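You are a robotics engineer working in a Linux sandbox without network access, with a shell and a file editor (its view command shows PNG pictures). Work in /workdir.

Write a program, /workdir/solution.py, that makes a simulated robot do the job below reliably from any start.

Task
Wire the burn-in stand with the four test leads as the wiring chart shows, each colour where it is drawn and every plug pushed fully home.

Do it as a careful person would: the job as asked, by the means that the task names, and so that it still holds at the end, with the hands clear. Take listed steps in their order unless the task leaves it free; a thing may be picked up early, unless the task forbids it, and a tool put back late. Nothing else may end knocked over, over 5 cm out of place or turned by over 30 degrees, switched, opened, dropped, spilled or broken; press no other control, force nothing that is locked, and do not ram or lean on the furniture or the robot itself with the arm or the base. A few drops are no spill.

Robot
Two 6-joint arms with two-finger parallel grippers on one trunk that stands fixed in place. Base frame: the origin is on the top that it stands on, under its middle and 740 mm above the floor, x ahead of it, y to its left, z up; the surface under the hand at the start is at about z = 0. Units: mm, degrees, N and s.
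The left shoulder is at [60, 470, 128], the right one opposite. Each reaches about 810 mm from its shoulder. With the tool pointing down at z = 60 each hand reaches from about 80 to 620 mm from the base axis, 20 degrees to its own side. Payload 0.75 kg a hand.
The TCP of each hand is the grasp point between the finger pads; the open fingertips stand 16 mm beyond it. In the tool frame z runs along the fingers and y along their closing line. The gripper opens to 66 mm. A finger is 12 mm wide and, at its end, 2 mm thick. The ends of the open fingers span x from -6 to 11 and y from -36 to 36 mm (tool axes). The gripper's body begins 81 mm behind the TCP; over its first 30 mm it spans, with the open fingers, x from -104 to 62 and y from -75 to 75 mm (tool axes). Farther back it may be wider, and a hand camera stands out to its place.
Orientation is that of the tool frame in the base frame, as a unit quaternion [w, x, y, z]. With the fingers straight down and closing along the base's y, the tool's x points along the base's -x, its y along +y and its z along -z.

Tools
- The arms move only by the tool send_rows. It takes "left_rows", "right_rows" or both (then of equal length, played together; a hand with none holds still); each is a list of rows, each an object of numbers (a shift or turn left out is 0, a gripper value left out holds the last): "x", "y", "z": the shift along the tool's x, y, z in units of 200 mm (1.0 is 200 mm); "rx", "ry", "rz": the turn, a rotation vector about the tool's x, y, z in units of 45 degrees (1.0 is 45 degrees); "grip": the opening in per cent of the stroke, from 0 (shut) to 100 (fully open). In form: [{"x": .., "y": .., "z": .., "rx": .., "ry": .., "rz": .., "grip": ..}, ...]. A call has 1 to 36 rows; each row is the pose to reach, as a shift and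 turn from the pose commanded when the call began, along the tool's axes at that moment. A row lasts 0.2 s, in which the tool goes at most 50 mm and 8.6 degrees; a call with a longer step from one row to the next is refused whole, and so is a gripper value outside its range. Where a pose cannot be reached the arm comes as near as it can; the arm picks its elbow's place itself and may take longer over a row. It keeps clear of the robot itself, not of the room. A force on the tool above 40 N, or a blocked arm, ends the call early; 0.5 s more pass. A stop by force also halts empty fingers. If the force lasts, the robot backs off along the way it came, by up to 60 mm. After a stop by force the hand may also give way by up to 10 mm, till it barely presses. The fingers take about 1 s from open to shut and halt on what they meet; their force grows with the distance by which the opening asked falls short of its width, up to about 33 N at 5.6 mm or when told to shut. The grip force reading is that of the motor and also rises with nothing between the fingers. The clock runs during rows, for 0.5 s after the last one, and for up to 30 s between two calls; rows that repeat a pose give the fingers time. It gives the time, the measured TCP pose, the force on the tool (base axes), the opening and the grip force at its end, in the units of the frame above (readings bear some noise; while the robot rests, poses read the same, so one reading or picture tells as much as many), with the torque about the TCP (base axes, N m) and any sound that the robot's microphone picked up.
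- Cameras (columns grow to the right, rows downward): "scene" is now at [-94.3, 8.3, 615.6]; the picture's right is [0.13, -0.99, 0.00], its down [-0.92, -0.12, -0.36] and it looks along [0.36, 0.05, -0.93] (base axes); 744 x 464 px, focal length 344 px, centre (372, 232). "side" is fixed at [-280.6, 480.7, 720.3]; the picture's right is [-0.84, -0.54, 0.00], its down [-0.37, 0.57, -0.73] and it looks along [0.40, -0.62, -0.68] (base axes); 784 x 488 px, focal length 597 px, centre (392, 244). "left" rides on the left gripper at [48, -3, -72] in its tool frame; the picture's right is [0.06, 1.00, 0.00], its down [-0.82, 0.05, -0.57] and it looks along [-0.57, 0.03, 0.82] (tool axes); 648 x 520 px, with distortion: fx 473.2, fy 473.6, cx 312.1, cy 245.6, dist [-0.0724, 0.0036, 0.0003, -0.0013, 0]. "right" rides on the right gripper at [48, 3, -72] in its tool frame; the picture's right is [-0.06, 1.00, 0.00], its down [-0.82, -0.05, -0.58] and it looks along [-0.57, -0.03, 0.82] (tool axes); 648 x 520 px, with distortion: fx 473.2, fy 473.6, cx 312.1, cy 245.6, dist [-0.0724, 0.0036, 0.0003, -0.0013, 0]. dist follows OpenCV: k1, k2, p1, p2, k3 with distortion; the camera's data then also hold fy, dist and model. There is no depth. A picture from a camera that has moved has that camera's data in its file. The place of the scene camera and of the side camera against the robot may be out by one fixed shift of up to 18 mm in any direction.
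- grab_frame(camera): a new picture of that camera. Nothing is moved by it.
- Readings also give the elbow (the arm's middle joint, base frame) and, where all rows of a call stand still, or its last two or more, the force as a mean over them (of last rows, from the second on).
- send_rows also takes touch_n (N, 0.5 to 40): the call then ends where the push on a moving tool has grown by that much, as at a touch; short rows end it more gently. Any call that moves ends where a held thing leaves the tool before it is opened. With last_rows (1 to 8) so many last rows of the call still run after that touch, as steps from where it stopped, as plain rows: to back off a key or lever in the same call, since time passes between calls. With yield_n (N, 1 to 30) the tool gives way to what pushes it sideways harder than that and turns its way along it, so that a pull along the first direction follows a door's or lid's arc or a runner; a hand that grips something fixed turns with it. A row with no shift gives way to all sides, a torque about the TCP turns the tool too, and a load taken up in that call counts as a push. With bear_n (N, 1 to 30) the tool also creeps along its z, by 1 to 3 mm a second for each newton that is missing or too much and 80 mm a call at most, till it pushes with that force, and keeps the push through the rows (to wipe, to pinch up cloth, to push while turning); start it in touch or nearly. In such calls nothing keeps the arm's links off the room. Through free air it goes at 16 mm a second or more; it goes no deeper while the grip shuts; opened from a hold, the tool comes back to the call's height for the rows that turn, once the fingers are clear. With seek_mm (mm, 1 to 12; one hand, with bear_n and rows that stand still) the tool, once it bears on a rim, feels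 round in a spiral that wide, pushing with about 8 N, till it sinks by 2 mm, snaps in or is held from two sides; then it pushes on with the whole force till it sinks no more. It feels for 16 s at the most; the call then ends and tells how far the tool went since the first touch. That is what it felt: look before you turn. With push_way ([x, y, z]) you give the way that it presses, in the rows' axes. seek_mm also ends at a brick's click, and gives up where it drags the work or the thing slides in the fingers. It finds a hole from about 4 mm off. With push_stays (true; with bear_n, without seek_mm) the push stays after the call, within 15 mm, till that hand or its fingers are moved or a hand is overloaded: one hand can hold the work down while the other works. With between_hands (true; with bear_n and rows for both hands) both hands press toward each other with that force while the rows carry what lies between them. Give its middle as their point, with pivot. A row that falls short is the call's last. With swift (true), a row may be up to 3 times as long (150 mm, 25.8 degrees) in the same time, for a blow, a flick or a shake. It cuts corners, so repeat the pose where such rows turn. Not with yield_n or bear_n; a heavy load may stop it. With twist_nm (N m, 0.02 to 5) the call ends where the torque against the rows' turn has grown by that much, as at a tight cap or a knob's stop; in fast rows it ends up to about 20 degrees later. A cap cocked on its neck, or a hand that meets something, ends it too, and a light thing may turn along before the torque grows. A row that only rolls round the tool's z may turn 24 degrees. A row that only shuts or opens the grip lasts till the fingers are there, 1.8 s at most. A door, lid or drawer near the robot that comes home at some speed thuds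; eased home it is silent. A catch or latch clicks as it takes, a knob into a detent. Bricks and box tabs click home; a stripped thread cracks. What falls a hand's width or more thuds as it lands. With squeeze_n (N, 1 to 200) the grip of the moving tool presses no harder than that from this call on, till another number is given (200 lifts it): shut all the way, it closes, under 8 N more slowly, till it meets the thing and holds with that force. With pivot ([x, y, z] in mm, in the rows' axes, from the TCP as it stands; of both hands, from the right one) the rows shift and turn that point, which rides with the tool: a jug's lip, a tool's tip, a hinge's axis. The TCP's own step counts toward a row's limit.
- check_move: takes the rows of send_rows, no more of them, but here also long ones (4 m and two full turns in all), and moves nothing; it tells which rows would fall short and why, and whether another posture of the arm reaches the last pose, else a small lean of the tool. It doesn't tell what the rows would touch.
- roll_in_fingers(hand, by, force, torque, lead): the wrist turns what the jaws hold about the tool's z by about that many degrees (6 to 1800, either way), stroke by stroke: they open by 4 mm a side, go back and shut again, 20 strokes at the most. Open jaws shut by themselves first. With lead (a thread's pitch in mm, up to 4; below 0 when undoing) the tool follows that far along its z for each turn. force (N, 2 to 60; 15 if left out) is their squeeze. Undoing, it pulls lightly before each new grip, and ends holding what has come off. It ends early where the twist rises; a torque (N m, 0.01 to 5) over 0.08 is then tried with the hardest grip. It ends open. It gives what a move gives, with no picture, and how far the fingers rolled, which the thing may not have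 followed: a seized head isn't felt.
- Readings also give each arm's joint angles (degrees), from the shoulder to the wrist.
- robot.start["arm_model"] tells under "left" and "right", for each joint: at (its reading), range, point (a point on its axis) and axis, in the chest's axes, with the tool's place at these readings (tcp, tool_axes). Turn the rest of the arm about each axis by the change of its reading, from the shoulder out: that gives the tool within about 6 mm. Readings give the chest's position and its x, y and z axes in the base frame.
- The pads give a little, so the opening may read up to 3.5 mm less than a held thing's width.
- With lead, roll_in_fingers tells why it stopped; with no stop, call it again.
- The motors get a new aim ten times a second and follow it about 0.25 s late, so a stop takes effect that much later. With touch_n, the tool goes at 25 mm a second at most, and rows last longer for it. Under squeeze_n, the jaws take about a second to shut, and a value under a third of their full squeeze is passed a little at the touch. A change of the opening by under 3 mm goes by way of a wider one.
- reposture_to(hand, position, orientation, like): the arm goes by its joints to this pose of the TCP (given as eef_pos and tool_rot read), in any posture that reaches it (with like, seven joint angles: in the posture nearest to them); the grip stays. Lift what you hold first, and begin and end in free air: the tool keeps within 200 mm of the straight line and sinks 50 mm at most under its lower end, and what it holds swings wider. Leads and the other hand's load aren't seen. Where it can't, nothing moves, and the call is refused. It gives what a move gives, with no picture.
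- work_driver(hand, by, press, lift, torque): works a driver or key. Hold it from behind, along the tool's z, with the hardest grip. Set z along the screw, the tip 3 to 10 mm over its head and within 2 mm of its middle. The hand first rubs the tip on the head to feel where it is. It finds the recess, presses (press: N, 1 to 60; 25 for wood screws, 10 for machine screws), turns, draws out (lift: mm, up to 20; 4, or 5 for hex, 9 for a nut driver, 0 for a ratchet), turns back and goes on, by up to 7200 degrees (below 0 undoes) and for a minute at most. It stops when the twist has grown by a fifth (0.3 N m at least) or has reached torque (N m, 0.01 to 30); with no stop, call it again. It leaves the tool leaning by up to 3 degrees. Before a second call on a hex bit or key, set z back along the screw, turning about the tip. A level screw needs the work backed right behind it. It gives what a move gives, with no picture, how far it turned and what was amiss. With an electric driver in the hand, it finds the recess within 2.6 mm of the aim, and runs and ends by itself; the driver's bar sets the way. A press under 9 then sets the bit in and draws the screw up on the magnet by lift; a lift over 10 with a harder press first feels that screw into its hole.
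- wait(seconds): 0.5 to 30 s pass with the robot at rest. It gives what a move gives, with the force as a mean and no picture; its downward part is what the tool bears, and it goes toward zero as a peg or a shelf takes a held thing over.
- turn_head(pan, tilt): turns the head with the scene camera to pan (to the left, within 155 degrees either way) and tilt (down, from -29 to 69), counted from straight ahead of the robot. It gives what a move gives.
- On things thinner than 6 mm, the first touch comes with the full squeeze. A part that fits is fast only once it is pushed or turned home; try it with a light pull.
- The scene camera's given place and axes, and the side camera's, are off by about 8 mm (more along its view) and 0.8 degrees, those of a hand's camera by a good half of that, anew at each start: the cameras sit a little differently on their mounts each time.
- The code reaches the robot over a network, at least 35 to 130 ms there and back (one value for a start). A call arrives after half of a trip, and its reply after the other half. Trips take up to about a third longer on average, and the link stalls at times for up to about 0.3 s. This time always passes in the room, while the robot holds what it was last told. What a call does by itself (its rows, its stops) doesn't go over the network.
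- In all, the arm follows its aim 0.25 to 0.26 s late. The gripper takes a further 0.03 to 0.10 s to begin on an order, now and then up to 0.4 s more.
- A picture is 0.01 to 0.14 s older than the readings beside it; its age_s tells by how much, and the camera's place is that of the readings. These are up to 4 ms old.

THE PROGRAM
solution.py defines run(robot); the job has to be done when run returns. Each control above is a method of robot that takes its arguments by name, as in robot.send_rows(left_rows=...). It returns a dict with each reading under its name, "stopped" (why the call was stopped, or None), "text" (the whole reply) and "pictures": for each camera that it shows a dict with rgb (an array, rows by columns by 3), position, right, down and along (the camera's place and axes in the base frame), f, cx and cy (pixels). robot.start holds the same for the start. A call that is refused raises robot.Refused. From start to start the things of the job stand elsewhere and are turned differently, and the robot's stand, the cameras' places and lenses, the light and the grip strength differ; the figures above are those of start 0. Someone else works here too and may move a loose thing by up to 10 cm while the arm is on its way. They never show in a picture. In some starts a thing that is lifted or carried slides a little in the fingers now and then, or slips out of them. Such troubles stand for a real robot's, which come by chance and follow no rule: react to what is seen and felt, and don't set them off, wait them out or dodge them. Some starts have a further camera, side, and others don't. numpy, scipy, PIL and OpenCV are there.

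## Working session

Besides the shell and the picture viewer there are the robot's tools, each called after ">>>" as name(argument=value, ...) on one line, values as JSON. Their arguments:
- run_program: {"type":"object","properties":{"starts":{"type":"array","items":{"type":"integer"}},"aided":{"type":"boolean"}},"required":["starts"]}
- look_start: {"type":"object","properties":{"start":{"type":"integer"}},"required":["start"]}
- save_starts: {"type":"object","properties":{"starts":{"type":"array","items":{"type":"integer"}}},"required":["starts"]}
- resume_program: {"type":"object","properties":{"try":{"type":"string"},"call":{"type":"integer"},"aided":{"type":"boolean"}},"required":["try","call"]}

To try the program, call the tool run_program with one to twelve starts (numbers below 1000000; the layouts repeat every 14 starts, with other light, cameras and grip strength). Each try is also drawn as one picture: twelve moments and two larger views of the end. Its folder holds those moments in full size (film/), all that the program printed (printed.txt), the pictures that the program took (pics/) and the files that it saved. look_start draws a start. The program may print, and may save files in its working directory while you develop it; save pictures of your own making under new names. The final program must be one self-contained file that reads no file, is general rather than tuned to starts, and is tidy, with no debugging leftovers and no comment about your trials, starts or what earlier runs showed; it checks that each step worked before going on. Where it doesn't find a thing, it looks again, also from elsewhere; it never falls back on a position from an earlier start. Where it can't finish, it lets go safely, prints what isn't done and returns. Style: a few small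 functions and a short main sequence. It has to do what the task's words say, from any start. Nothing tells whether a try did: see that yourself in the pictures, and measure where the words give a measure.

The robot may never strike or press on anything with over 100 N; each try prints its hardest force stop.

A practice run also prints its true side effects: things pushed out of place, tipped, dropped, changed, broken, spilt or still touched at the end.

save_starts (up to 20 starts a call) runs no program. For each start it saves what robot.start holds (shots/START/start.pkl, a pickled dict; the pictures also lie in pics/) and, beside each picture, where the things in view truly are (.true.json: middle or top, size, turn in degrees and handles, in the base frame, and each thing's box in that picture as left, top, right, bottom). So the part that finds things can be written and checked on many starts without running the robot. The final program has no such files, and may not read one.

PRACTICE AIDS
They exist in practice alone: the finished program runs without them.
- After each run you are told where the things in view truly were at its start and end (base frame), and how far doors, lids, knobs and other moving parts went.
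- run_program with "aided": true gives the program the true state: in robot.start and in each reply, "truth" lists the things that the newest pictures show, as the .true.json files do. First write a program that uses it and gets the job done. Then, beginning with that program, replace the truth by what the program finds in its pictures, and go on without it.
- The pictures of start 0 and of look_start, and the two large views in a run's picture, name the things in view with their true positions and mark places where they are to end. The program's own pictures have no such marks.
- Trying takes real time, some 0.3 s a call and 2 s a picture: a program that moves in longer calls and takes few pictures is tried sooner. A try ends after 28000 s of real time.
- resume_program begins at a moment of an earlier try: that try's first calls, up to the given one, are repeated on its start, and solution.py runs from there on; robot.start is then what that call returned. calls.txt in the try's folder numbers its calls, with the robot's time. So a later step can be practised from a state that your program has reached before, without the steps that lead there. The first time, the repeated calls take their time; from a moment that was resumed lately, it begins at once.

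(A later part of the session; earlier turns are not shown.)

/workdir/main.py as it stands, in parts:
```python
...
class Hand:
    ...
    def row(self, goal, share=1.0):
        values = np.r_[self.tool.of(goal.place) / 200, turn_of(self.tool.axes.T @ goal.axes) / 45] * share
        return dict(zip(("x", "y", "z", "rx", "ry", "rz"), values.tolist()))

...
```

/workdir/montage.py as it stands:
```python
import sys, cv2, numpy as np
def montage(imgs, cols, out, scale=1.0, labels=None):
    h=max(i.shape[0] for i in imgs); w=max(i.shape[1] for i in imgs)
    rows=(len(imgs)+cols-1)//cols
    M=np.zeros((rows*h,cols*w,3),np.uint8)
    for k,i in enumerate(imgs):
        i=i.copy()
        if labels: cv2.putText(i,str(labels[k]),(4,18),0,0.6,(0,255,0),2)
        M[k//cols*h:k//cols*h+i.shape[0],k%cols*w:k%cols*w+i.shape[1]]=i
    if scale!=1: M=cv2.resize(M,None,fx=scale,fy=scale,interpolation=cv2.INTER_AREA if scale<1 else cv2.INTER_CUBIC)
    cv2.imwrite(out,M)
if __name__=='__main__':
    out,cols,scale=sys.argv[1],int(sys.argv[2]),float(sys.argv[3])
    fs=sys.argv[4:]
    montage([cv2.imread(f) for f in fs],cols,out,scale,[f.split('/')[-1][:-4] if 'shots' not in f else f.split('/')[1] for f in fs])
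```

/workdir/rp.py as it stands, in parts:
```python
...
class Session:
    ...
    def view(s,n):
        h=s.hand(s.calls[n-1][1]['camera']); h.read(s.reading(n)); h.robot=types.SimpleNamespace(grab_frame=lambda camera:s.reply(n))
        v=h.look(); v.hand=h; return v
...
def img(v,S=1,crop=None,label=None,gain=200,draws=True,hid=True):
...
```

>>> run_program(starts=[141,143,148,149,150,151,152,153], aided=true)

```text
start 141: the program ran to its end; ended at 757 s after 665 calls; force stops 0; side effects: none; picture: runs/020_start141/film.png
truly, at the start (base frame, mm): black test lead middle [17.0, 273.0, 3.0]; black plug middle [146.0, 296.0, 7.0], turned -96.0 degrees; black plug middle [139.0, 226.0, 7.0], turned -96.0 degrees; red test lead middle [97.0, 183.0, 3.0]; red plug middle [229.0, 180.0, 7.0], turned -110.0 degrees; red plug middle [205.0, 114.0, 7.0], turned -110.0 degrees; blue test lead middle [71.0, -121.0, 3.0]; blue plug middle [185.0, -59.0, 7.0], turned -77.0 degrees; blue plug middle [201.0, -127.0, 7.0], turned -77.0 degrees; yellow test lead middle [84.0, -279.0, 3.0]; yellow plug middle [188.0, -201.0, 7.0], turned -69.0 degrees; yellow plug middle [213.0, -266.0, 7.0], turned -69.0 degrees; wiring chart middle [514.0, -23.0, 133.0], turned -88.0 degrees
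truly, at the end (base frame, mm): black test lead middle [162.0, 177.0, 19.0]; black plug middle [279.0, 250.0, 38.0], turned -90.0 degrees; black plug middle [279.0, 78.0, 38.0], turned -91.0 degrees; red test lead middle [162.0, 198.0, 20.0]; red plug middle [279.0, 300.0, 38.0], turned -90.0 degrees; red plug middle [279.0, 125.0, 38.0], turned -90.0 degrees; blue test lead middle [163.0, -111.0, 15.0]; blue plug middle [279.0, -25.0, 38.0], turned -90.0 degrees; blue plug middle [279.0, -200.0, 38.0], turned -90.0 degrees; yellow test lead middle [177.0, -114.0, 20.0]; yellow plug middle [279.0, 22.0, 38.0], turned -90.0 degrees; yellow plug middle [279.0, -250.0, 38.0], turned -90.0 degrees

start 143: the program ran to its end; ended at 1050 s after 905 calls; force stops 3, the hardest at 47 N; side effects: none; picture: runs/020_start143/film.png
truly, at the start (base frame, mm): black test lead middle [65.0, 292.0, 3.0]; black plug middle [178.0, 356.0, 7.0], turned -76.0 degrees; black plug middle [195.0, 288.0, 7.0], turned -76.0 degrees; red test lead middle [80.0, 151.0, 3.0]; red plug middle [199.0, 204.0, 7.0], turned -82.0 degrees; red plug middle [209.0, 135.0, 7.0], turned -82.0 degrees; blue test lead middle [63.0, -67.0, 3.0]; blue plug middle [177.0, -3.0, 7.0], turned -76.0 degrees; blue plug middle [194.0, -70.0, 7.0], turned -76.0 degrees; yellow test lead middle [103.0, -234.0, 3.0]; yellow plug middle [233.0, -244.0, 7.0], turned -110.0 degrees; yellow plug middle [209.0, -310.0, 7.0], turned -110.0 degrees; wiring chart middle [507.0, 122.0, 133.0], turned -93.0 degrees
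truly, at the end (base frame, mm): black test lead middle [161.0, 169.0, 18.0]; black plug middle [279.0, 250.0, 38.0], turned -90.0 degrees; black plug middle [279.0, 78.0, 38.0], turned -91.0 degrees; red test lead middle [160.0, 211.0, 19.0]; red plug middle [279.0, 300.0, 38.0], turned -90.0 degrees; red plug middle [279.0, 125.0, 38.0], turned -90.0 degrees; blue test lead middle [161.0, -113.0, 18.0]; blue plug middle [279.0, -25.0, 38.0], turned -90.0 degrees; blue plug middle [279.0, -200.0, 38.0], turned -89.0 degrees; yellow test lead middle [183.0, -169.0, 21.0]; yellow plug middle [254.0, -231.0, 44.0], turned -167.0 degrees; yellow plug middle [279.0, -250.0, 38.0], turned -90.0 degrees
Not done: no yellow plug is home in coloured socket 5 from the left

start 148: the program ran to its end; ended at 1140 s after 991 calls; force stops 4, the hardest at 45 N; side effects: none; picture: runs/020_start148/film.png
truly, at the start (base frame, mm): black test lead middle [101.0, 299.0, 3.0]; black plug middle [218.0, 356.0, 7.0], turned -80.0 degrees; black plug middle [231.0, 287.0, 7.0], turned -80.0 degrees; red test lead middle [27.0, 108.0, 4.0]; red plug middle [156.0, 88.0, 7.0], turned -114.0 degrees; red plug middle [127.0, 24.0, 7.0], turned -115.0 degrees; blue test lead middle [93.0, 50.0, 3.0]; blue plug middle [223.0, 38.0, 7.0], turned -111.0 degrees; blue plug middle [198.0, -27.0, 7.0], turned -111.0 degrees; yellow test lead middle [45.0, -116.0, 3.0]; yellow plug middle [168.0, -157.0, 7.0], turned -124.0 degrees; yellow plug middle [129.0, -215.0, 7.0], turned -124.0 degrees; wiring chart middle [523.0, 89.0, 133.0], turned -92.0 degrees
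truly, at the end (base frame, mm): black test lead middle [156.0, 216.0, 11.0]; black plug middle [279.0, 250.0, 38.0], turned -90.0 degrees; black plug middle [279.0, 211.0, 8.0], turned -85.0 degrees; red test lead middle [214.0, 211.0, 34.0]; red plug middle [279.0, 300.0, 38.0], turned -90.0 degrees; red plug middle [279.0, 125.0, 38.0], turned -90.0 degrees; blue test lead middle [162.0, -113.0, 17.0]; blue plug middle [279.0, -25.0, 38.0], turned -90.0 degrees; blue plug middle [279.0, -200.0, 38.0], turned -90.0 degrees; yellow test lead middle [177.0, -115.0, 18.0]; yellow plug middle [279.0, 22.0, 38.0], turned -89.0 degrees; yellow plug middle [279.0, -250.0, 38.0], turned -90.0 degrees
Not done: no black plug is home in coloured socket 4 from the left

start 149: the program ran to its end; ended at 978 s after 839 calls; force stops 0; side effects: none; picture: runs/020_start149/film.png
truly, at the start (base frame, mm): black test lead middle [58.0, 289.0, 3.0]; black plug middle [183.0, 327.0, 7.0], turned -89.0 degrees; black plug middle [184.0, 257.0, 7.0], turned -89.0 degrees; red test lead middle [29.0, 117.0, 3.0]; red plug middle [160.0, 118.0, 7.0], turned -105.0 degrees; red plug middle [141.0, 50.0, 7.0], turned -105.0 degrees; blue test lead middle [87.0, -170.0, 3.0]; blue plug middle [169.0, -69.0, 7.0], turned -55.0 degrees; blue plug middle [209.0, -126.0, 7.0], turned -55.0 degrees; yellow test lead middle [94.0, -302.0, 3.0]; yellow plug middle [191.0, -216.0, 7.0], turned -64.0 degrees; yellow plug middle [222.0, -279.0, 7.0], turned -64.0 degrees; wiring chart middle [545.0, 122.0, 133.0], turned -90.0 degrees
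truly, at the end (base frame, mm): black test lead middle [161.0, 173.0, 19.0]; black plug middle [279.0, 250.0, 38.0], turned -91.0 degrees; black plug middle [279.0, 78.0, 38.0], turned -91.0 degrees; red test lead middle [164.0, 197.0, 18.0]; red plug middle [279.0, 300.0, 38.0], turned -90.0 degrees; red plug middle [279.0, 125.0, 38.0], turned -90.0 degrees; blue test lead middle [130.0, -94.0, 10.0]; blue plug middle [278.0, -25.0, 38.0], turned -90.0 degrees; blue plug middle [204.0, -216.0, 7.0], turned -104.0 degrees; yellow test lead middle [178.0, -113.0, 18.0]; yellow plug middle [279.0, 22.0, 38.0], turned -90.0 degrees; yellow plug middle [279.0, -250.0, 38.0], turned -90.0 degrees
Not done: no blue plug is home in coloured socket 7 from the left

start 150: the program ran to its end; ended at 817 s after 733 calls; force stops 2, the hardest at 43 N; side effects: none; picture: runs/020_start150/film.png
truly, at the start (base frame, mm): black test lead middle [21.0, 173.0, 3.0]; black plug middle [124.0, 253.0, 7.0], turned -68.0 degrees; black plug middle [150.0, 188.0, 7.0], turned -68.0 degrees; red test lead middle [123.0, 78.0, 3.0]; red plug middle [245.0, 125.0, 7.0], turned -85.0 degrees; red plug middle [251.0, 55.0, 7.0], turned -85.0 degrees; blue test lead middle [76.0, -202.0, 3.0]; blue plug middle [200.0, -163.0, 7.0], turned -88.0 degrees; blue plug middle [203.0, -233.0, 7.0], turned -88.0 degrees; yellow test lead middle [0.0, -287.0, 3.0]; yellow plug middle [129.0, -267.0, 7.0], turned -97.0 degrees; yellow plug middle [120.0, -337.0, 7.0], turned -97.0 degrees; wiring chart middle [540.0, -4.0, 133.0], turned -90.0 degrees
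truly, at the end (base frame, mm): black test lead middle [165.0, 87.0, 23.0]; black plug middle [279.0, 150.0, 38.0], turned -91.0 degrees; black plug middle [279.0, -22.0, 38.0], turned -90.0 degrees; red test lead middle [161.0, 115.0, 17.0]; red plug middle [279.0, 200.0, 38.0], turned -91.0 degrees; red plug middle [279.0, 25.0, 38.0], turned -90.0 degrees; blue test lead middle [162.0, -209.0, 16.0]; blue plug middle [279.0, -125.0, 38.0], turned -90.0 degrees; blue plug middle [279.0, -300.0, 38.0], turned -90.0 degrees; yellow test lead middle [176.0, -214.0, 21.0]; yellow plug middle [279.0, -78.0, 38.0], turned -90.0 degrees; yellow plug middle [279.0, -350.0, 38.0], turned -90.0 degrees

start 151: the program ran to its end; ended at 859 s after 757 calls; force stops 5, the hardest at 52 N; side effects: none; picture: runs/020_start151/film.png
truly, at the start (base frame, mm): black test lead middle [65.0, 240.0, 3.0]; black plug middle [195.0, 226.0, 7.0], turned -111.0 degrees; black plug middle [169.0, 161.0, 7.0], turned -111.0 degrees; red test lead middle [45.0, -82.0, 3.0]; red plug middle [144.0, 3.0, 7.0], turned -65.0 degrees; red plug middle [174.0, -61.0, 7.0], turned -65.0 degrees; blue test lead middle [65.0, -242.0, 5.0]; blue plug middle [143.0, -139.0, 7.0], turned -54.0 degrees; blue plug middle [184.0, -195.0, 7.0], turned -54.0 degrees; yellow test lead middle [-33.0, -264.0, 2.0]; yellow plug middle [97.0, -258.0, 7.0], turned -103.0 degrees; yellow plug middle [81.0, -326.0, 7.0], turned -103.0 degrees; wiring chart middle [521.0, -113.0, 133.0], turned -85.0 degrees
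truly, at the end (base frame, mm): black test lead middle [161.0, 73.0, 19.0]; black plug middle [279.0, 150.0, 38.0], turned -91.0 degrees; black plug middle [279.0, -22.0, 38.0], turned -91.0 degrees; red test lead middle [163.0, 98.0, 18.0]; red plug middle [279.0, 200.0, 38.0], turned -91.0 degrees; red plug middle [279.0, 25.0, 38.0], turned -90.0 degrees; blue test lead middle [202.0, -174.0, 29.0]; blue plug middle [278.0, -125.0, 38.0], turned -90.0 degrees; blue plug middle [279.0, -300.0, 38.0], turned -90.0 degrees; yellow test lead middle [178.0, -215.0, 16.0]; yellow plug middle [279.0, -78.0, 38.0], turned -89.0 degrees; yellow plug middle [279.0, -350.0, 38.0], turned -90.0 degrees

start 152: the program ran to its end; ended at 761 s after 627 calls; force stops 0; side effects: none; picture: runs/020_start152/film.png
truly, at the start (base frame, mm): black test lead middle [80.0, 280.0, 3.0]; black plug middle [208.0, 303.0, 7.0], turned -95.0 degrees; black plug middle [201.0, 234.0, 7.0], turned -95.0 degrees; red test lead middle [117.0, 52.0, 3.0]; red plug middle [237.0, 101.0, 7.0], turned -83.0 degrees; red plug middle [246.0, 32.0, 7.0], turned -83.0 degrees; blue test lead middle [104.0, -84.0, 3.0]; blue plug middle [232.0, -56.0, 7.0], turned -93.0 degrees; blue plug middle [228.0, -125.0, 7.0], turned -93.0 degrees; yellow test lead middle [-6.0, -259.0, 3.0]; yellow plug middle [124.0, -256.0, 7.0], turned -104.0 degrees; yellow plug middle [107.0, -324.0, 7.0], turned -104.0 degrees; wiring chart middle [530.0, -171.0, 133.0], turned -93.0 degrees
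truly, at the end (base frame, mm): black test lead middle [162.0, 78.0, 20.0]; black plug middle [279.0, 150.0, 38.0], turned -90.0 degrees; black plug middle [279.0, -22.0, 38.0], turned -90.0 degrees; red test lead middle [162.0, 101.0, 19.0]; red plug middle [279.0, 200.0, 38.0], turned -90.0 degrees; red plug middle [279.0, 25.0, 38.0], turned -91.0 degrees; blue test lead middle [161.0, -213.0, 17.0]; blue plug middle [279.0, -125.0, 38.0], turned -90.0 degrees; blue plug middle [279.0, -300.0, 38.0], turned -90.0 degrees; yellow test lead middle [177.0, -215.0, 19.0]; yellow plug middle [279.0, -78.0, 38.0], turned -90.0 degrees; yellow plug middle [279.0, -350.0, 38.0], turned -90.0 degrees; wiring chart middle [530.0, -171.0, 133.0], turned -93.0 degrees

start 153: the program ran to its end; ended at 1151 s after 1050 calls; force stops 0; side effects: none; picture: runs/020_start153/film.png
truly, at the start (base frame, mm): black test lead middle [103.0, 302.0, 3.0]; black plug middle [216.0, 366.0, 7.0], turned -76.0 degrees; black plug middle [233.0, 299.0, 7.0], turned -76.0 degrees; red test lead middle [120.0, 63.0, 3.0]; red plug middle [240.0, 113.0, 7.0], turned -83.0 degrees; red plug middle [249.0, 43.0, 7.0], turned -83.0 degrees; blue test lead middle [41.0, -70.0, 4.0]; blue plug middle [153.0, 0.0, 7.0], turned -73.0 degrees; blue plug middle [169.0, -66.0, 7.0], turned -76.0 degrees; yellow test lead middle [10.0, -157.0, 4.0]; yellow plug middle [135.0, -128.0, 7.0], turned -93.0 degrees; yellow plug middle [134.0, -197.0, 7.0], turned -93.0 degrees; wiring chart middle [530.0, 45.0, 133.0], turned -91.0 degrees
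truly, at the end (base frame, mm): black test lead middle [85.0, 200.0, 5.0]; black plug middle [195.0, 248.0, 8.0], turned 103.0 degrees; black plug middle [188.0, 122.0, 7.0], turned 45.0 degrees; red test lead middle [175.0, 204.0, 14.0]; red plug middle [278.0, 300.0, 38.0], turned -90.0 degrees; red plug middle [279.0, 125.0, 38.0], turned -91.0 degrees; blue test lead middle [140.0, -17.0, 19.0]; blue plug middle [279.0, -25.0, 38.0], turned -90.0 degrees; blue plug middle [212.0, -59.0, 10.0], turned -42.0 degrees; yellow test lead middle [179.0, -115.0, 18.0]; yellow plug middle [279.0, 22.0, 38.0], turned -91.0 degrees; yellow plug middle [279.0, -250.0, 38.0], turned -90.0 degrees
CRASH *options)
  File "solution.py", line 910, in call
    if _CALLS and max(c[2].get("clock", 0) for c in _CALLS[-4:]) > _LIMIT: raise SystemError("dev time limit")
                                                                           ^^^^^^^^^^^^^^^^^^^^^^^^^^^^^^^^^^^
SystemError: dev time limit
```

```bash
cd /workdir; cat > lg.sh <<'E'
#!/bin/bash
# compact log: lg.sh RUN
grep -E "===|TROUBLE|seated|REFUSED|tow|put down|clutter|shut|limit at|plugs|Error" runs/$1/log.txt | grep -v -E "^ *[0-9]+ seated \[-?0\.[0-7]" | sed -E 's/\.[0-9]([] ])/\1/g; s/stopped in row.*limit at/LIMIT/; s/\(the readings.*//' | cut -c1-${2:-170}
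E
chmod +x lg.sh; ./lg.sh 020_start143; echo; ./lg.sh 020_start149
```

```text
  74 plugs {red: ([193 204 6 10] [205 135 6 9]), yel: (), blu: ([173 -3 6 15]), bla: ([173 355 6 15] [191 287 6 14])}
  85 plugs {red: ([193 204 6 10] [205 135 6 9]), yel: ([220 -341 6 -22] [245 -277 6 -20]), blu: ([209 -99 6 13] [191 -24 6 10]), bla: ([173 355 6 15] [191 287 6 14])}
 104 === job left black [291 77 33] [191 287 6 14] stuck
 107 clutter [191 286 6 15] (0.00 0.00 0.00 0.00 0.00)
 120 shut [-0 0 2] 11.90
 122 tow [190 -30 310]
 124 TROUBLE the lead's other plug is out of reach
 125 put down [203 80 19]
 144 plugs {red: ([194 204 6 10] [206 135 6 9]), yel: ([220 -341 6 -22] [245 -277 6 -20]), blu: ([173 -3 6 15] [209 -99 6 13]), bla: ([160 219 6 66] [233 92 6 29])}
 151 === job right blue [292 -27 37] [173 -3 6 15] 
 159 clutter [189 -21 6 9] (0.00 0.00 0.00 0.00 0.00)
 173 shut [1 3 1] 11.90
 195 seated [-6 -0 -0] 1.00 [0 -0 0] 1.00 0.69
 209 seated [-4 -0 -0] 1.00 [-0 -0 0] 1.00 0.69
 230 === job right blue [303 -202 48] [201 -91 6 8] 
 238 clutter [207 -93 6 11] (0.00 0.00 0.00 0.00 0.00)
 255 shut [-0 -0 4] 11.90
 287 === job right yellow [291 20 36] [245 -277 6 -20] 
 295 clutter [241 -271 6 -23] (0.00 0.00 0.00 0.00 0.00)
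 302 TROUBLE the plug no longer lies where it was
 315 plugs {red: ([194 204 6 10] [206 135 6 9]), yel: ([220 -341 6 -22] [246 -277 6 -20]), bla: ([252 61 6 24] [160 219 6 66])}
 325 === job left red [289 124 34] [206 135 6 9] 
 333 clutter [205 133 6 9] (0.00 0.00 0.00 0.00 0.00)
 346 shut [-0 1 2] 11.90
 370 seated [-4 0 0] 0.98 [-0 0 0] 1.00 0.67
 392 === job left red [294 300 30] [193 203 6 10] 
 400 clutter [195 202 6 9] (0.00 0.00 0.00 0.36 0.10)
 413 shut [-0 3 3] 11.90
 441 === job left black [290 250 32] [164 215 6 54] 
 449 clutter [144 222 6 37] (0.00 0.00 0.00 0.00 0.24)
 462 shut [0 0 2] 11.90
 490 === job left black [291 77 33] [233 90 6 29] 
 498 clutter [233 94 6 3] (0.00 0.00 0.00 0.00 0.00)
 514 shut [0 0 3] 1.40
 516 TROUBLE the plug cannot be put in as it is held
 517 put down [162 80 21]
 536 plugs {yel: ([220 -341 6 -22] [246 -277 6 -20]), bla: ([207 79 6 -2])}
 542 === job right yellow [299 21 43] [246 -277 6 -20] 
 550 clutter [241 -270 6 -23] (0.00 0.00 0.00 0.00 0.00)
 557 TROUBLE the plug no longer lies where it was
 570 plugs {yel: ([219 -341 6 -22] [245 -277 6 -20]), bla: ([226 50 6 -6])}
 576 === job left black [291 77 37] [226 50 6 -6] 
 584 clutter [205 77 6 -1] (0.00 0.00 0.00 0.00 0.00)
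 597 shut [-0 2 2] 11.90
 614   . {} [270 78 54] F [-1 -0 -1] 11.90 () LIMIT 47 N 
 646 === job right yellow [302 -254 45] [219 -341 6 -22] 
 654 clutter [214 -338 6 -22] (0.01 0.00 0.00 0.00 0.00)
 672 shut [-0 4 1] 11.90
 699 === job right yellow [299 21 43] [241 -277 6 -21] 
 707 clutter [242 -270 6 -26] (0.03 0.11 0.00 0.00 0.00)
 722 shut [1 -0 4] 2.20
 724 TROUBLE the plug cannot be put in as it is held
 725 put down [163 20 22]
 726   . {} [222 -181 73] F [3 -4 -3] 2.20 () LIMIT 45 N 
 727   . {} [239 -169 55] F [2 -5 -1] 2.50 () LIMIT 41 N 
 745 plugs {yel: ()}
 763 plugs {yel: ()}
 780 plugs {yel: ()}
 794 plugs {yel: ()}
 808 plugs {yel: ()}
 819 plugs {yel: ()}
 830 plugs {yel: ()}
 869 seated [-2 -0 -0] 0.73 [-0 -0 0] 1.00 0.72
 888 seated [-2 0 -0] 0.77 [-0 0 0] 1.00 0.69

  74 plugs {red: ([161 120 6 -12] [138 51 6 -11]), yel: (), blu: ([173 -69 6 38]), bla: ([182 331 6 4] [187 261 6 4])}
  85 plugs {red: ([137 57 6 -17] [161 120 6 -12]), yel: ([217 -277 6 23] [189 -211 6 24]), blu: ([205 -125 6 33] [161 -69 6 32]), bla: ([182 331 6 4] [187 261 6 4])}
  93 === job left red [293 297 35] [161 120 6 -12] 
 101 clutter [159 118 6 -12] (0.00 0.00 0.00 0.00 0.00)
 114 shut [-1 3 1] 11.90
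 144 === job left red [286 121 35] [145 50 6 -11] 
 152 clutter [144 53 6 -54] (0.00 0.00 0.00 0.00 0.00)
 166 shut [3 1 1] 11.90
 198 === job left black [289 74 36] [187 261 6 4] 
 206 clutter [185 258 6 4] (0.00 0.00 0.00 0.11 0.13)
 219 shut [0 2 2] 11.90
 250 === job left black [288 247 33] [179 328 6 4] 
 258 clutter [187 328 6 36] (0.00 0.00 0.00 0.00 0.00)
 271 shut [0 0 2] 11.90
 301 === job right yellow [291 17 40] [189 -211 6 24] 
 309 clutter [185 -211 6 23] (0.25 0.22 0.22 0.01 0.01)
 323 shut [-1 -0 4] 2.30
 325 TROUBLE the plug cannot be put in as it is held
 326 put down [157 20 21]
 345 plugs {yel: ([217 -262 6 -52] [204 27 6 24]), blu: ([205 -125 6 32] [161 -69 6 32])}
 351 === job right yellow [284 -251 29] [217 -262 6 -52] 
 359 clutter [216 -259 6 -53] (0.00 0.00 0.00 0.00 0.00)
 373 shut [-1 0 2] 11.90
 402 === job right blue [294 -29 40] [161 -69 6 32] 
 410 clutter [162 -66 6 33] (0.12 0.10 0.11 0.11 0.16)
 423 shut [-0 -2 1] 11.90
 462 === job right blue [285 -200 31] [201 -126 6 33] 
 470 clutter [206 -123 6 35] (0.12 0.11 0.10 0.00 0.00)
 483 shut [-1 -1 3] 2.30
 485 TROUBLE the plug cannot be put in as it is held
 486 put down [157 -200 20]
 505 plugs {yel: ([188 10 6 52]), blu: ([200 -194 6 0])}
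 510 === job right blue [288 -201 37] [200 -194 6 0] 
 518 clutter [202 -190 6 0] (0.12 0.10 0.14 0.01 0.00)
 532 shut [-0 -1 5] 2.30
 534 TROUBLE the plug cannot be put in as it is held
 535 put down [140 -200 22]
 554 plugs {yel: ([186 8 6 52]), blu: ([197 -191 6 8])}
 560 === job left yellow [288 21 40] [186 8 6 52] 
 568 clutter [190 5 6 57] (0.01 0.01 0.00 0.01 0.10)
 584 shut [0 -3 6] 11.90
 608 seated [-3 0 -0] 0.99 [-0 0 0] 1.00 0.67
 629 === job right blue [288 -200 37] [197 -191 6 8] 
 637 clutter [200 -187 6 4] (0.21 0.15 0.19 0.17 0.00)
 651 shut [-0 -1 6] 2.00
 653 TROUBLE the plug cannot be put in as it is held
 654 put down [139 -200 23]
 673 plugs {blu: ()}
 691 plugs {blu: ()}
 708 plugs {blu: ([197 -210 6 -16])}
 712 === job right blue [288 -200 37] [197 -210 6 -16] 
 723 clutter [196 -212 6 -15] (0.11 0.07 0.15 0.00 0.00)
 727 TROUBLE the plug no longer lies where it was
 740 plugs {blu: ()}
 755 plugs {blu: ()}
 769 plugs {blu: ()}
 780 plugs {blu: ()}
 791 plugs {blu: ()}
 830 seated [-0 0 0] 1.00 [0 -0 -0] 0.98 0.67
```

```bash
cd /workdir && ./lg.sh 020_start148 150 | grep -v -E "shut .* 11\.[89]"; echo; ./lg.sh 020_start153 150| grep -v -E "shut .* 11\.[89]"
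```

```text
  74 plugs {red: ([157 88 6 -21] [123 23 6 -21]), yel: (), blu: ([197 -24 6 -17] [219 43 6 -17]), bla: ([214 359 6 14] [230 291 6 13])}
  85 plugs {red: ([131 24 6 -25] [157 88 6 -21]), yel: ([135 -219 6 -32] [173 -157 6 -34]), blu: ([200 -26 6 -21] [226 37 6 -19]), bla: ([214 359 6 14
  90 === job right yellow [299 -248 37] [135 -219 6 -32] 
  98 clutter [134 -216 6 -34] (0.00 0.00 0.00 0.00 0.00)
 111 shut [0 -1 1] 12.00
 140 === job left red [282 120 37] [131 24 6 -25] 
 148 clutter [123 23 6 -21] (0.00 0.00 0.00 0.00 0.00)
 162 shut [0 -3 0] 12.00
 195 === job right blue [297 -196 39] [197 -24 6 -17] 
 203 clutter [201 -26 6 -22] (0.00 0.00 0.00 0.00 0.00)
 216 shut [0 -3 1] 12.20
 244 === job left blue [292 -29 42] [227 37 6 -20] 
 252 clutter [222 32 6 38] (0.00 0.00 0.00 0.00 0.00)
 268 shut [-1 -1 7] 12.00
 310 TROUBLE the pin does not find the hole
 311 put down [202 -20 18]
 332 plugs {red: ([179 89 6 -76]), yel: ([173 -159 6 -32]), blu: ([213 -12 6 24]), bla: ([214 360 6 14] [230 291 6 13])}
 347 === job right blue [289 -28 42] [213 -12 6 24] 
 355 clutter [217 -13 6 20] (0.00 0.00 0.01 0.00 0.00)
 370 shut [-0 -0 -0] 12.00
 420 === job right yellow [288 17 41] [173 -159 6 -32] 
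 428 clutter [181 -156 6 20] (0.08 0.04 0.07 0.16 0.06)
 443 shut [-1 -2 2] 12.20
 500 === job left red [282 296 30] [183 88 6 -81] 
 508 clutter [175 86 6 -76] (0.00 0.00 0.00 0.00 0.00)
 522 shut [4 0 0] 12.00
 567 === job left black [286 73 38] [230 291 6 13] stuck
 570 clutter [230 286 6 13] (0.42 0.43 0.35 0.10 0.10)
 584 shut [-1 1 4] 3.30
 586 tow [190 -30 303]
 587   . {} [206 208 86] F [4 4 -4] 3.10 () LIMIT 41 N 
 588   . {} [222 212 104] F [0 6 -5] 3.10 () LIMIT 40 N 
 588 TROUBLE the lead's other plug is out of reach
 589 put down [156 70 21]
 590   . {} [226 198 79] F [2 6 -4] 3.10 () LIMIT 43 N 
 591   . {} [230 192 55] F [1 7 -2] 3.30 () LIMIT 45 N 
 609 plugs {bla: ([216 356 6 40] [283 218 6 8])}
 619 === job left black [284 245 34] [216 356 6 40] 
 627 clutter [220 353 6 40] (0.00 0.00 0.00 0.00 0.00)
 641 shut [-1 -3 2] 12.00
 670 === job left black [286 73 38] [283 218 6 8] 
 678 clutter [278 209 6 8] (0.00 0.00 0.00 0.04 0.20)
 682 TROUBLE the plug no longer lies where it was
 695 plugs {bla: ([283 217 6 8])}
 700 === job left black [289 74 41] [283 217 6 8] 
 708 clutter [278 209 6 8] (0.00 0.00 0.00 0.04 0.20)
 712 TROUBLE the plug no longer lies where it was
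 725 plugs {bla: ([283 217 6 8])}
 730 === job left black [289 74 41] [283 217 6 8] 
 738 clutter [278 209 6 8] (0.00 0.00 0.00 0.05 0.21)
 742 TROUBLE the plug no longer lies where it was
 755 plugs {bla: ([283 217 6 8])}
 760 === job left black [289 74 41] [283 217 6 8] 
 768 clutter [278 209 6 8] (0.00 0.00 0.00 0.04 0.22)
 772 TROUBLE the plug no longer lies where it was
 785 plugs {bla: ([283 217 6 8])}
 790 === job left black [289 74 41] [283 217 6 8] 
 798 clutter [278 209 6 8] (0.00 0.00 0.00 0.04 0.21)
 802 TROUBLE the plug no longer lies where it was
 815 plugs {bla: ([283 217 6 8])}
 820 === job left black [289 74 41] [283 217 6 8] 
 828 clutter [278 209 6 8] (0.00 0.00 0.00 0.04 0.19)
 832 TROUBLE the plug no longer lies where it was
 845 plugs {bla: ([283 218 6 8])}
 863 plugs {bla: ([282 214 6 8])}
 880 plugs {bla: ([282 214 6 8])}
 894 plugs {bla: ([284 218 6 8])}
 908 plugs {bla: ([284 218 6 8])}
 919 plugs {bla: ([283 217 6 8])}
 930 plugs {bla: ([283 217 6 8])}
 937 seated [-2 0 -0] 1.00 [0 -0 0] 1.00 0.70
 950 seated [-0 0 -0] 1.00 [0 -0 0] 1.00 0.64

  74 plugs {red: ([247 129 6 9] [257 62 6 8]), yel: (), blu: ([159 8 6 19] [178 -54 6 16]), bla: ([237 317 6 16] [218 385 6 17])}
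  85 plugs {red: ([239 46 6 9] [247 129 6 9]), yel: ([117 -185 6 -2] [122 -124 6 -0]), blu: ([143 -2 6 19] [162 -68 6 16]), bla: ([237 317 6 16] [218 
  91 === job right blue [302 -24 45] [143 -2 6 19] 
  99 clutter [145 -4 6 19] (0.00 0.00 0.00 0.00 0.00)
 139 seated [-6 -0 -0] 1.00 [0 -0 -0] 1.00 0.64
 162 === job right yellow [290 -263 33] [117 -185 6 -2] 
 170 clutter [122 -194 6 -1] (0.00 0.00 0.00 0.00 0.00)
 211 === job right blue [289 -212 33] [164 -69 6 16] 
 219 clutter [164 -69 6 39] (0.00 0.00 0.00 0.06 0.40)
 269 === job left black [297 79 43] [237 317 6 16] stuck
 272 clutter [234 314 6 16] (0.00 0.00 0.00 0.00 0.00)
 287 tow [190 -30 269]
 289 TROUBLE the lead's other plug is out of reach
 290 put down [209 80 19]
 309 plugs {red: ([247 129 6 7] [257 62 6 9]), yel: ([138 -115 6 -4]), bla: ([161 232 6 74] [218 111 6 -17])}
 315 === job right yellow [299 22 45] [138 -115 6 -4] 
 329 TROUBLE the plug is not where it was seen
 341 plugs {red: ([238 46 6 9] [247 129 6 7]), yel: ([221 -211 6 -46]), bla: ([161 232 6 74] [218 111 6 -17])}
 352 === job left red [296 303 38] [247 129 6 7] 
 360 clutter [244 125 6 9] (0.00 0.01 0.00 0.41 0.13)
 407 === job left black [297 251 41] [161 232 6 74] 
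 415 clutter [159 279 6 51] (0.17 0.18 0.19 0.07 0.08)
 428 shut [-0 4 3] 2.60
 430 TROUBLE the plug cannot be put in as it is held
 431 put down [166 250 21]
 450 plugs {red: ([247 76 6 -41]), yel: ([221 -211 6 -46]), bla: ([210 268 6 9] [206 266 6 11])}
 456 === job left red [294 125 43] [247 76 6 -41] 
 464 clutter [244 69 6 -40] (0.00 0.00 0.00 0.01 0.14)
 510 === job right yellow [291 12 35] [221 -211 6 -46] 
 518 clutter [222 -219 6 -37] (0.01 0.01 0.01 0.08 0.12)
 533 shut [1 -0 -6] 1.30
 535 TROUBLE the plug cannot be put in as it is held
 536 put down [168 10 10]
 556 plugs {yel: ([197 6 6 -3]), bla: ([210 268 6 9] [206 266 6 11])}
 562 === job left black [297 79 43] [206 266 6 11] 
 570 clutter [197 260 6 15] (0.00 0.00 0.00 0.08 0.10)
 578 TROUBLE the plug no longer lies where it was
 591 plugs {yel: ([211 16 6 -0]), bla: ([199 265 6 16] [196 139 6 -42])}
 597 === job left black [298 250 41] [199 265 6 16] 
 605 clutter [197 261 6 16] (0.00 0.00 0.00 0.08 0.10)
 609 TROUBLE the plug no longer lies where it was
 622 plugs {yel: ([212 17 6 -1]), bla: ([199 265 6 16] [196 139 6 -42])}
 628 === job left yellow [292 12 35] [212 17 6 -1] 
 636 clutter [209 13 6 -0] (0.12 0.26 0.01 0.14 0.14)
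 644 TROUBLE the plug no longer lies where it was
 657 plugs {yel: ([212 17 6 0]), bla: ([199 265 6 16] [196 139 6 -42])}
 663 === job left black [298 250 41] [199 265 6 16] 
 671 clutter [198 260 6 13] (0.00 0.00 0.00 0.08 0.10)
 679 TROUBLE the plug no longer lies where it was
 692 plugs {yel: ([211 17 6 -0]), bla: ([199 265 6 16] [196 139 6 -42])}
 703 === job left black [297 77 42] [196 139 6 -42] 
 711 clutter [195 136 6 -42] (0.24 0.19 0.17 0.12 0.10)
 719 TROUBLE the plug no longer lies where it was
 732 plugs {yel: ([211 17 6 -0]), bla: ([199 265 6 16] [196 139 6 -42])}
 738 === job left yellow [295 21 44] [211 17 6 -0] 
 746 clutter [209 13 6 -0] (0.11 0.24 0.00 0.14 0.14)
 783 seated [-13 0 -0] 0.92 [-0 -0 0] 1.00 0.67
 800 seated [-2 0 0] 0.97 [-0 -0 0] 1.00 0.66
 822 === job left black [298 250 41] [199 265 6 16] 
 830 clutter [197 261 6 17] (0.00 0.00 0.00 0.08 0.11)
 834 TROUBLE the plug no longer lies where it was
 847 plugs {bla: ([199 265 6 16] [196 139 6 -42])}
 858 === job left black [296 77 43] [196 139 6 -42] 
 866 clutter [195 136 6 -42] (0.25 0.19 0.17 0.11 0.11)
 870 TROUBLE the plug no longer lies where it was
 883 plugs {bla: ([199 265 6 16] [196 138 6 -42])}
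 889 === job left black [298 250 42] [199 265 6 16] 
 897 clutter [198 261 6 18] (0.00 0.00 0.00 0.08 0.11)
 901 TROUBLE the plug no longer lies where it was
 914 plugs {bla: ([198 264 6 16] [196 139 6 -42])}
 925 === job left black [297 77 43] [196 139 6 -42] 
 933 clutter [194 136 6 -42] (0.24 0.19 0.17 0.12 0.10)
 937 TROUBLE the plug no longer lies where it was
 950 plugs {bla: ([199 265 6 16] [196 138 6 -42])}
 956 === job left black [298 250 41] [199 265 6 16] 
 964 clutter [198 261 6 18] (0.00 0.00 0.00 0.08 0.10)
 968 TROUBLE the plug no longer lies where it was
 981 plugs {bla: ([199 265 6 15] [196 139 6 -42])}
 992 === job left black [297 77 42] [196 139 6 -42] 
1000 clutter [194 137 6 -43] (0.21 0.15 0.18 0.12 0.12)
1004 TROUBLE the plug no longer lies where it was
1017 plugs {bla: ([199 265 6 16] [196 139 6 -42])}
1023 === job left black [297 250 41] [199 265 6 16] 
1031 clutter [198 261 6 18] (0.00 0.00 0.00 0.08 0.08)
1035 TROUBLE the plug no longer lies where it was
1048 plugs {bla: ([199 265 6 16] [196 139 6 -42])}
    if _CALLS and max(c[2].get("clock", 0) for c in _CALLS[-4:]) > _LIMIT: raise SystemError("dev time limit")
SystemError: dev time limit
```

```bash
cd /workdir && for s in 141 150 151 152; do echo $s; ./lg.sh 020_start$s 130 | grep -E "TROUBLE|LIMIT|seated|tow" ; done; python3 - <<'E'
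from rp import *
ims=[]
def last(s,n): return max(k for k in s.files if k<=n)
for run,ns in (('020_start143',[295,302,707,740]),('020_start149',[470,518,637,670,723,727,738,765])):
    s=Session(run); 
    for n in ns:
        n=last(s,n)
        ims.append(img(s.view(n),1,None,f'{run[-3:]} {n}'))
montage(ims,4,'v/a.png',0.6)
E
```

```text
141
 134 seated [-3 0 -0] 0.97 [-0 0 -0] 1.00 0.66
 316 seated [-5 0 -0] 0.94 [-0 0 0] 1.00 0.70
 361 TROUBLE the plug cannot be put in as it is held
 592 seated [-7 0 -0] 0.99 [0 0 0] 1.00 0.70
 630 seated [2 0 0] 0.92 [-0 0 0] 1.00 0.62
150
 249 TROUBLE the hand cannot get at the plug
 412 TROUBLE the plug cannot be put in as it is held
 420   . {} [168 219 117] F [4 -3 -4] 44.20 () LIMIT 43 N 
 422   . {} [155 220 129] F [0 0 0] 32.60 () LIMIT 41 N 
 661 seated [-1 -0 0] 0.98 [-0 -1 0] 1.00 0.67
 677 seated [-1 0 0] 0.98 [-0 -1 0] 1.00 0.66
151
 270 seated [-1 0 -0] 1.00 [-0 -0 0] 1.00 0.67
 337 seated [-5 -0 -0] 1.00 [0 -0 0] 1.00 0.67
 374 TROUBLE the plug no longer lies where it was
 447 tow [190 30 312]
 449 TROUBLE the lead's other plug is out of reach
 511   . {bear_n: 10, seek_mm: 5} [284 -350 59] F [-2 -1 4] 11.80 (heard: snap) LIMIT 52 N 
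 513   . {bear_n: 14} [284 -350 59] F [-2 -0 3] 11.80 () LIMIT 44 N 
 514   . {bear_n: 16} [283 -350 59] F [-4 -1 5] 11.80 () LIMIT 48 N 
 521 seated [-2 0 -0] 1.00 [0 0 0] 1.00 0.70
 527   . {bear_n: 14} [280 -350 47] F [-1 -0 3] 11.80 () LIMIT 40 N 
 528   . {bear_n: 16} [279 -350 47] F [-3 -1 3] 11.80 () LIMIT 41 N 
 535 seated [-0 0 -0] 0.98 [0 0 0] 1.00 0.67
 696 seated [-1 -0 -0] 1.00 [-0 -0 0] 1.00 0.64
152
 310 seated [-6 0 -0] 0.97 [-0 0 0] 1.00 0.61
 385 seated [-6 0 -0] 0.99 [-0 -0 0] 1.00 0.70
 504 seated [-7 0 -0] 1.00 [0 -0 0] 1.00 0.69
```

View /workdir/v/a.png

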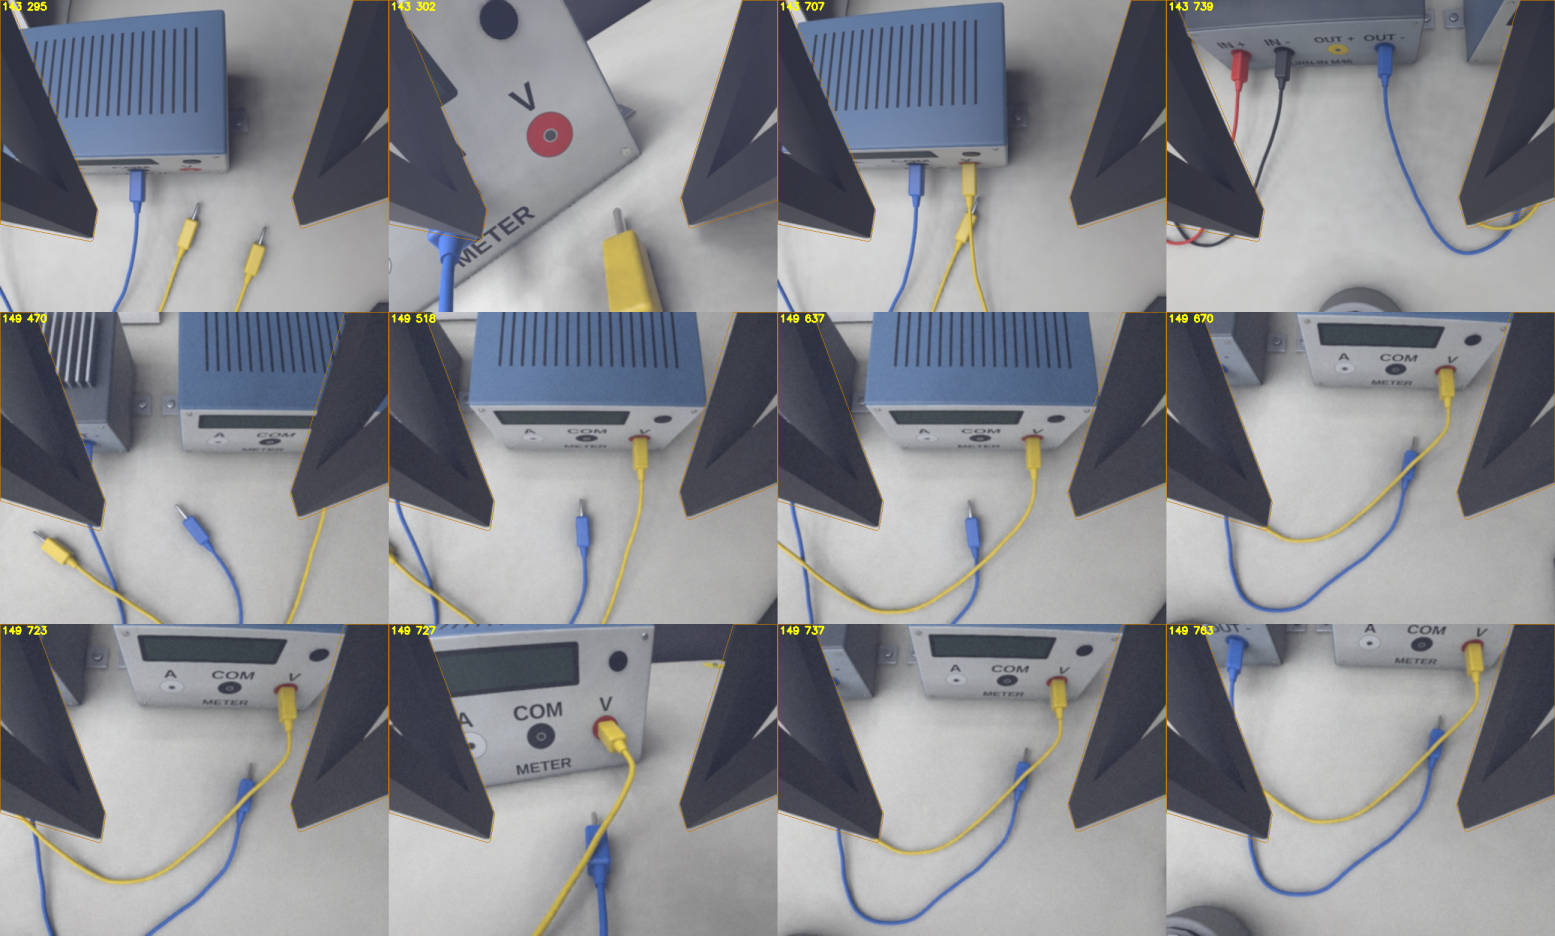

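View /workdir/runs/020_start153/film.png

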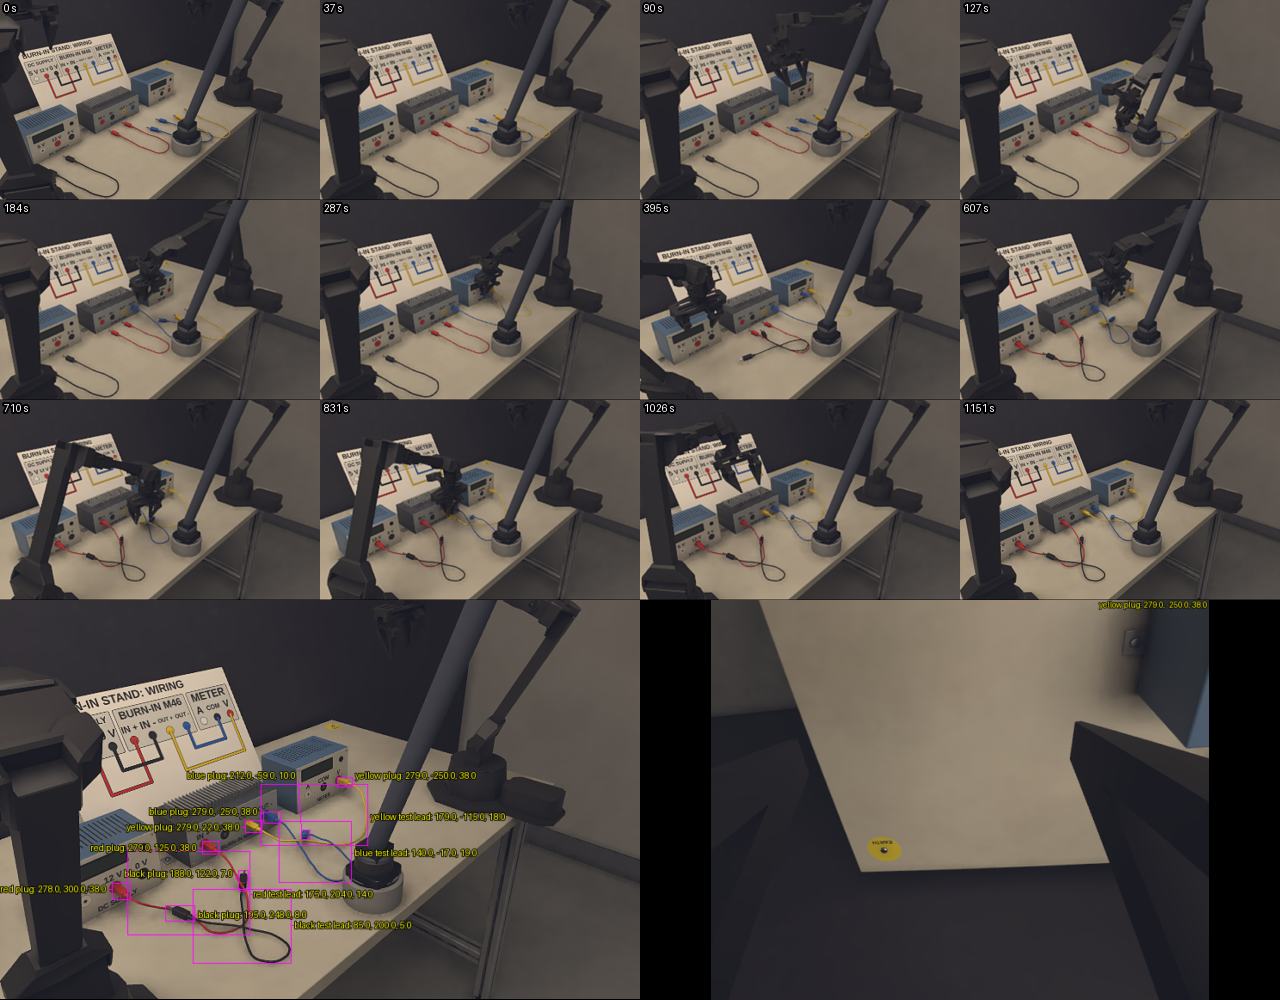

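```bash
cd /workdir && grep -h -E "pop" runs/020_*/log.txt runs/019_*/log.txt | cut -c1-150; awk '$1>=236 && $1<=262' runs/020_start153/log.txt | cut -c1-150; python3 - <<'E'
from rp import *
ims=[]
def last(s,n): return max(k for k in s.files if k<=n)
for run,ns in (('020_start153',[258,305,415,578,609,644,719,518]),('020_start148',[570,682]),('020_start151',[374]),('020_start150',[412])):
    s=Session(run); 
    for n in ns:
        n=last(s,n)
        ims.append(img(s.view(n),1,None,f'{run[-3:]} {n}'))
montage(ims,4,'v/a.png',0.6)
E
```

```text
 615   . {} [223.4 74.4 49.5] F [0.3 -2.0 -0.4] 11.90 (heard: pop) 
 535   . {} [170.8 -194.5 79.9] F [0.1 0.2 -2.4] 1.30 (heard: pop) 
 236 held [1.5 -0.3 11.9] [0.2 19.7 0.4] 0.98 0.28
 239 held [1.5 -0.3 11.9] [0.3 19.4 0.8] 0.98 0.98
 239 track tip [-38.1 0.4 4.3] turn [0.8 -0.2 -0.2] [293.7 -209.9 34.9] 1.00 0.78
 241 held [1.6 -0.3 11.9] [0.4 19.4 0.6] 0.98 0.98
 241 track tip [-18.8 -6.4 -3.2] turn [-0.4 0.1 -0.6] [293.1 -209.7 35.4] 1.00 0.53
 243 held [1.6 -0.3 12.0] [0.5 18.9 0.7] 0.97 0.98
 243 track tip [-3.4 -0.2 -0.7] turn [-0.4 0.1 0.4] [293.0 -209.4 36.2] 1.00 0.47
 244   . {bear_n: 10, seek_mm: 5} [274.5 -208.4 48.9] F [1.3 1.0 -2.2] 11.80 () stopped in row 10 (right hand): it sank and bears again, or is held fr
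 245 held [2.0 -0.3 11.2] [0.4 19.8 0.3] 0.97 0.92
 245 track tip [16.2 0.1 -0.5] turn [-0.3 0.8 -0.3] [293.0 -209.2 36.5] 1.00 0.20
 246   . {bear_n: 14} [277.1 -207.9 48.6] F [-15.0 -4.8 0.4] 11.80 (heard: snap) 
 247   . {bear_n: 16} [277.2 -207.8 48.6] F [-17.6 -3.8 4.5] 11.80 () 
 248   . {bear_n: 8} [277.2 -208.1 48.6] F [-8.2 1.7 -1.6] 11.80 () 
 249   . {bear_n: 2} [277.2 -208.4 48.4] F [-4.8 3.9 -3.7] 11.80 () 
 254 seated [0.5 -0.0 -0.1] 0.86 [-0.4 -0.4 0.0] 1.00 0.70
```

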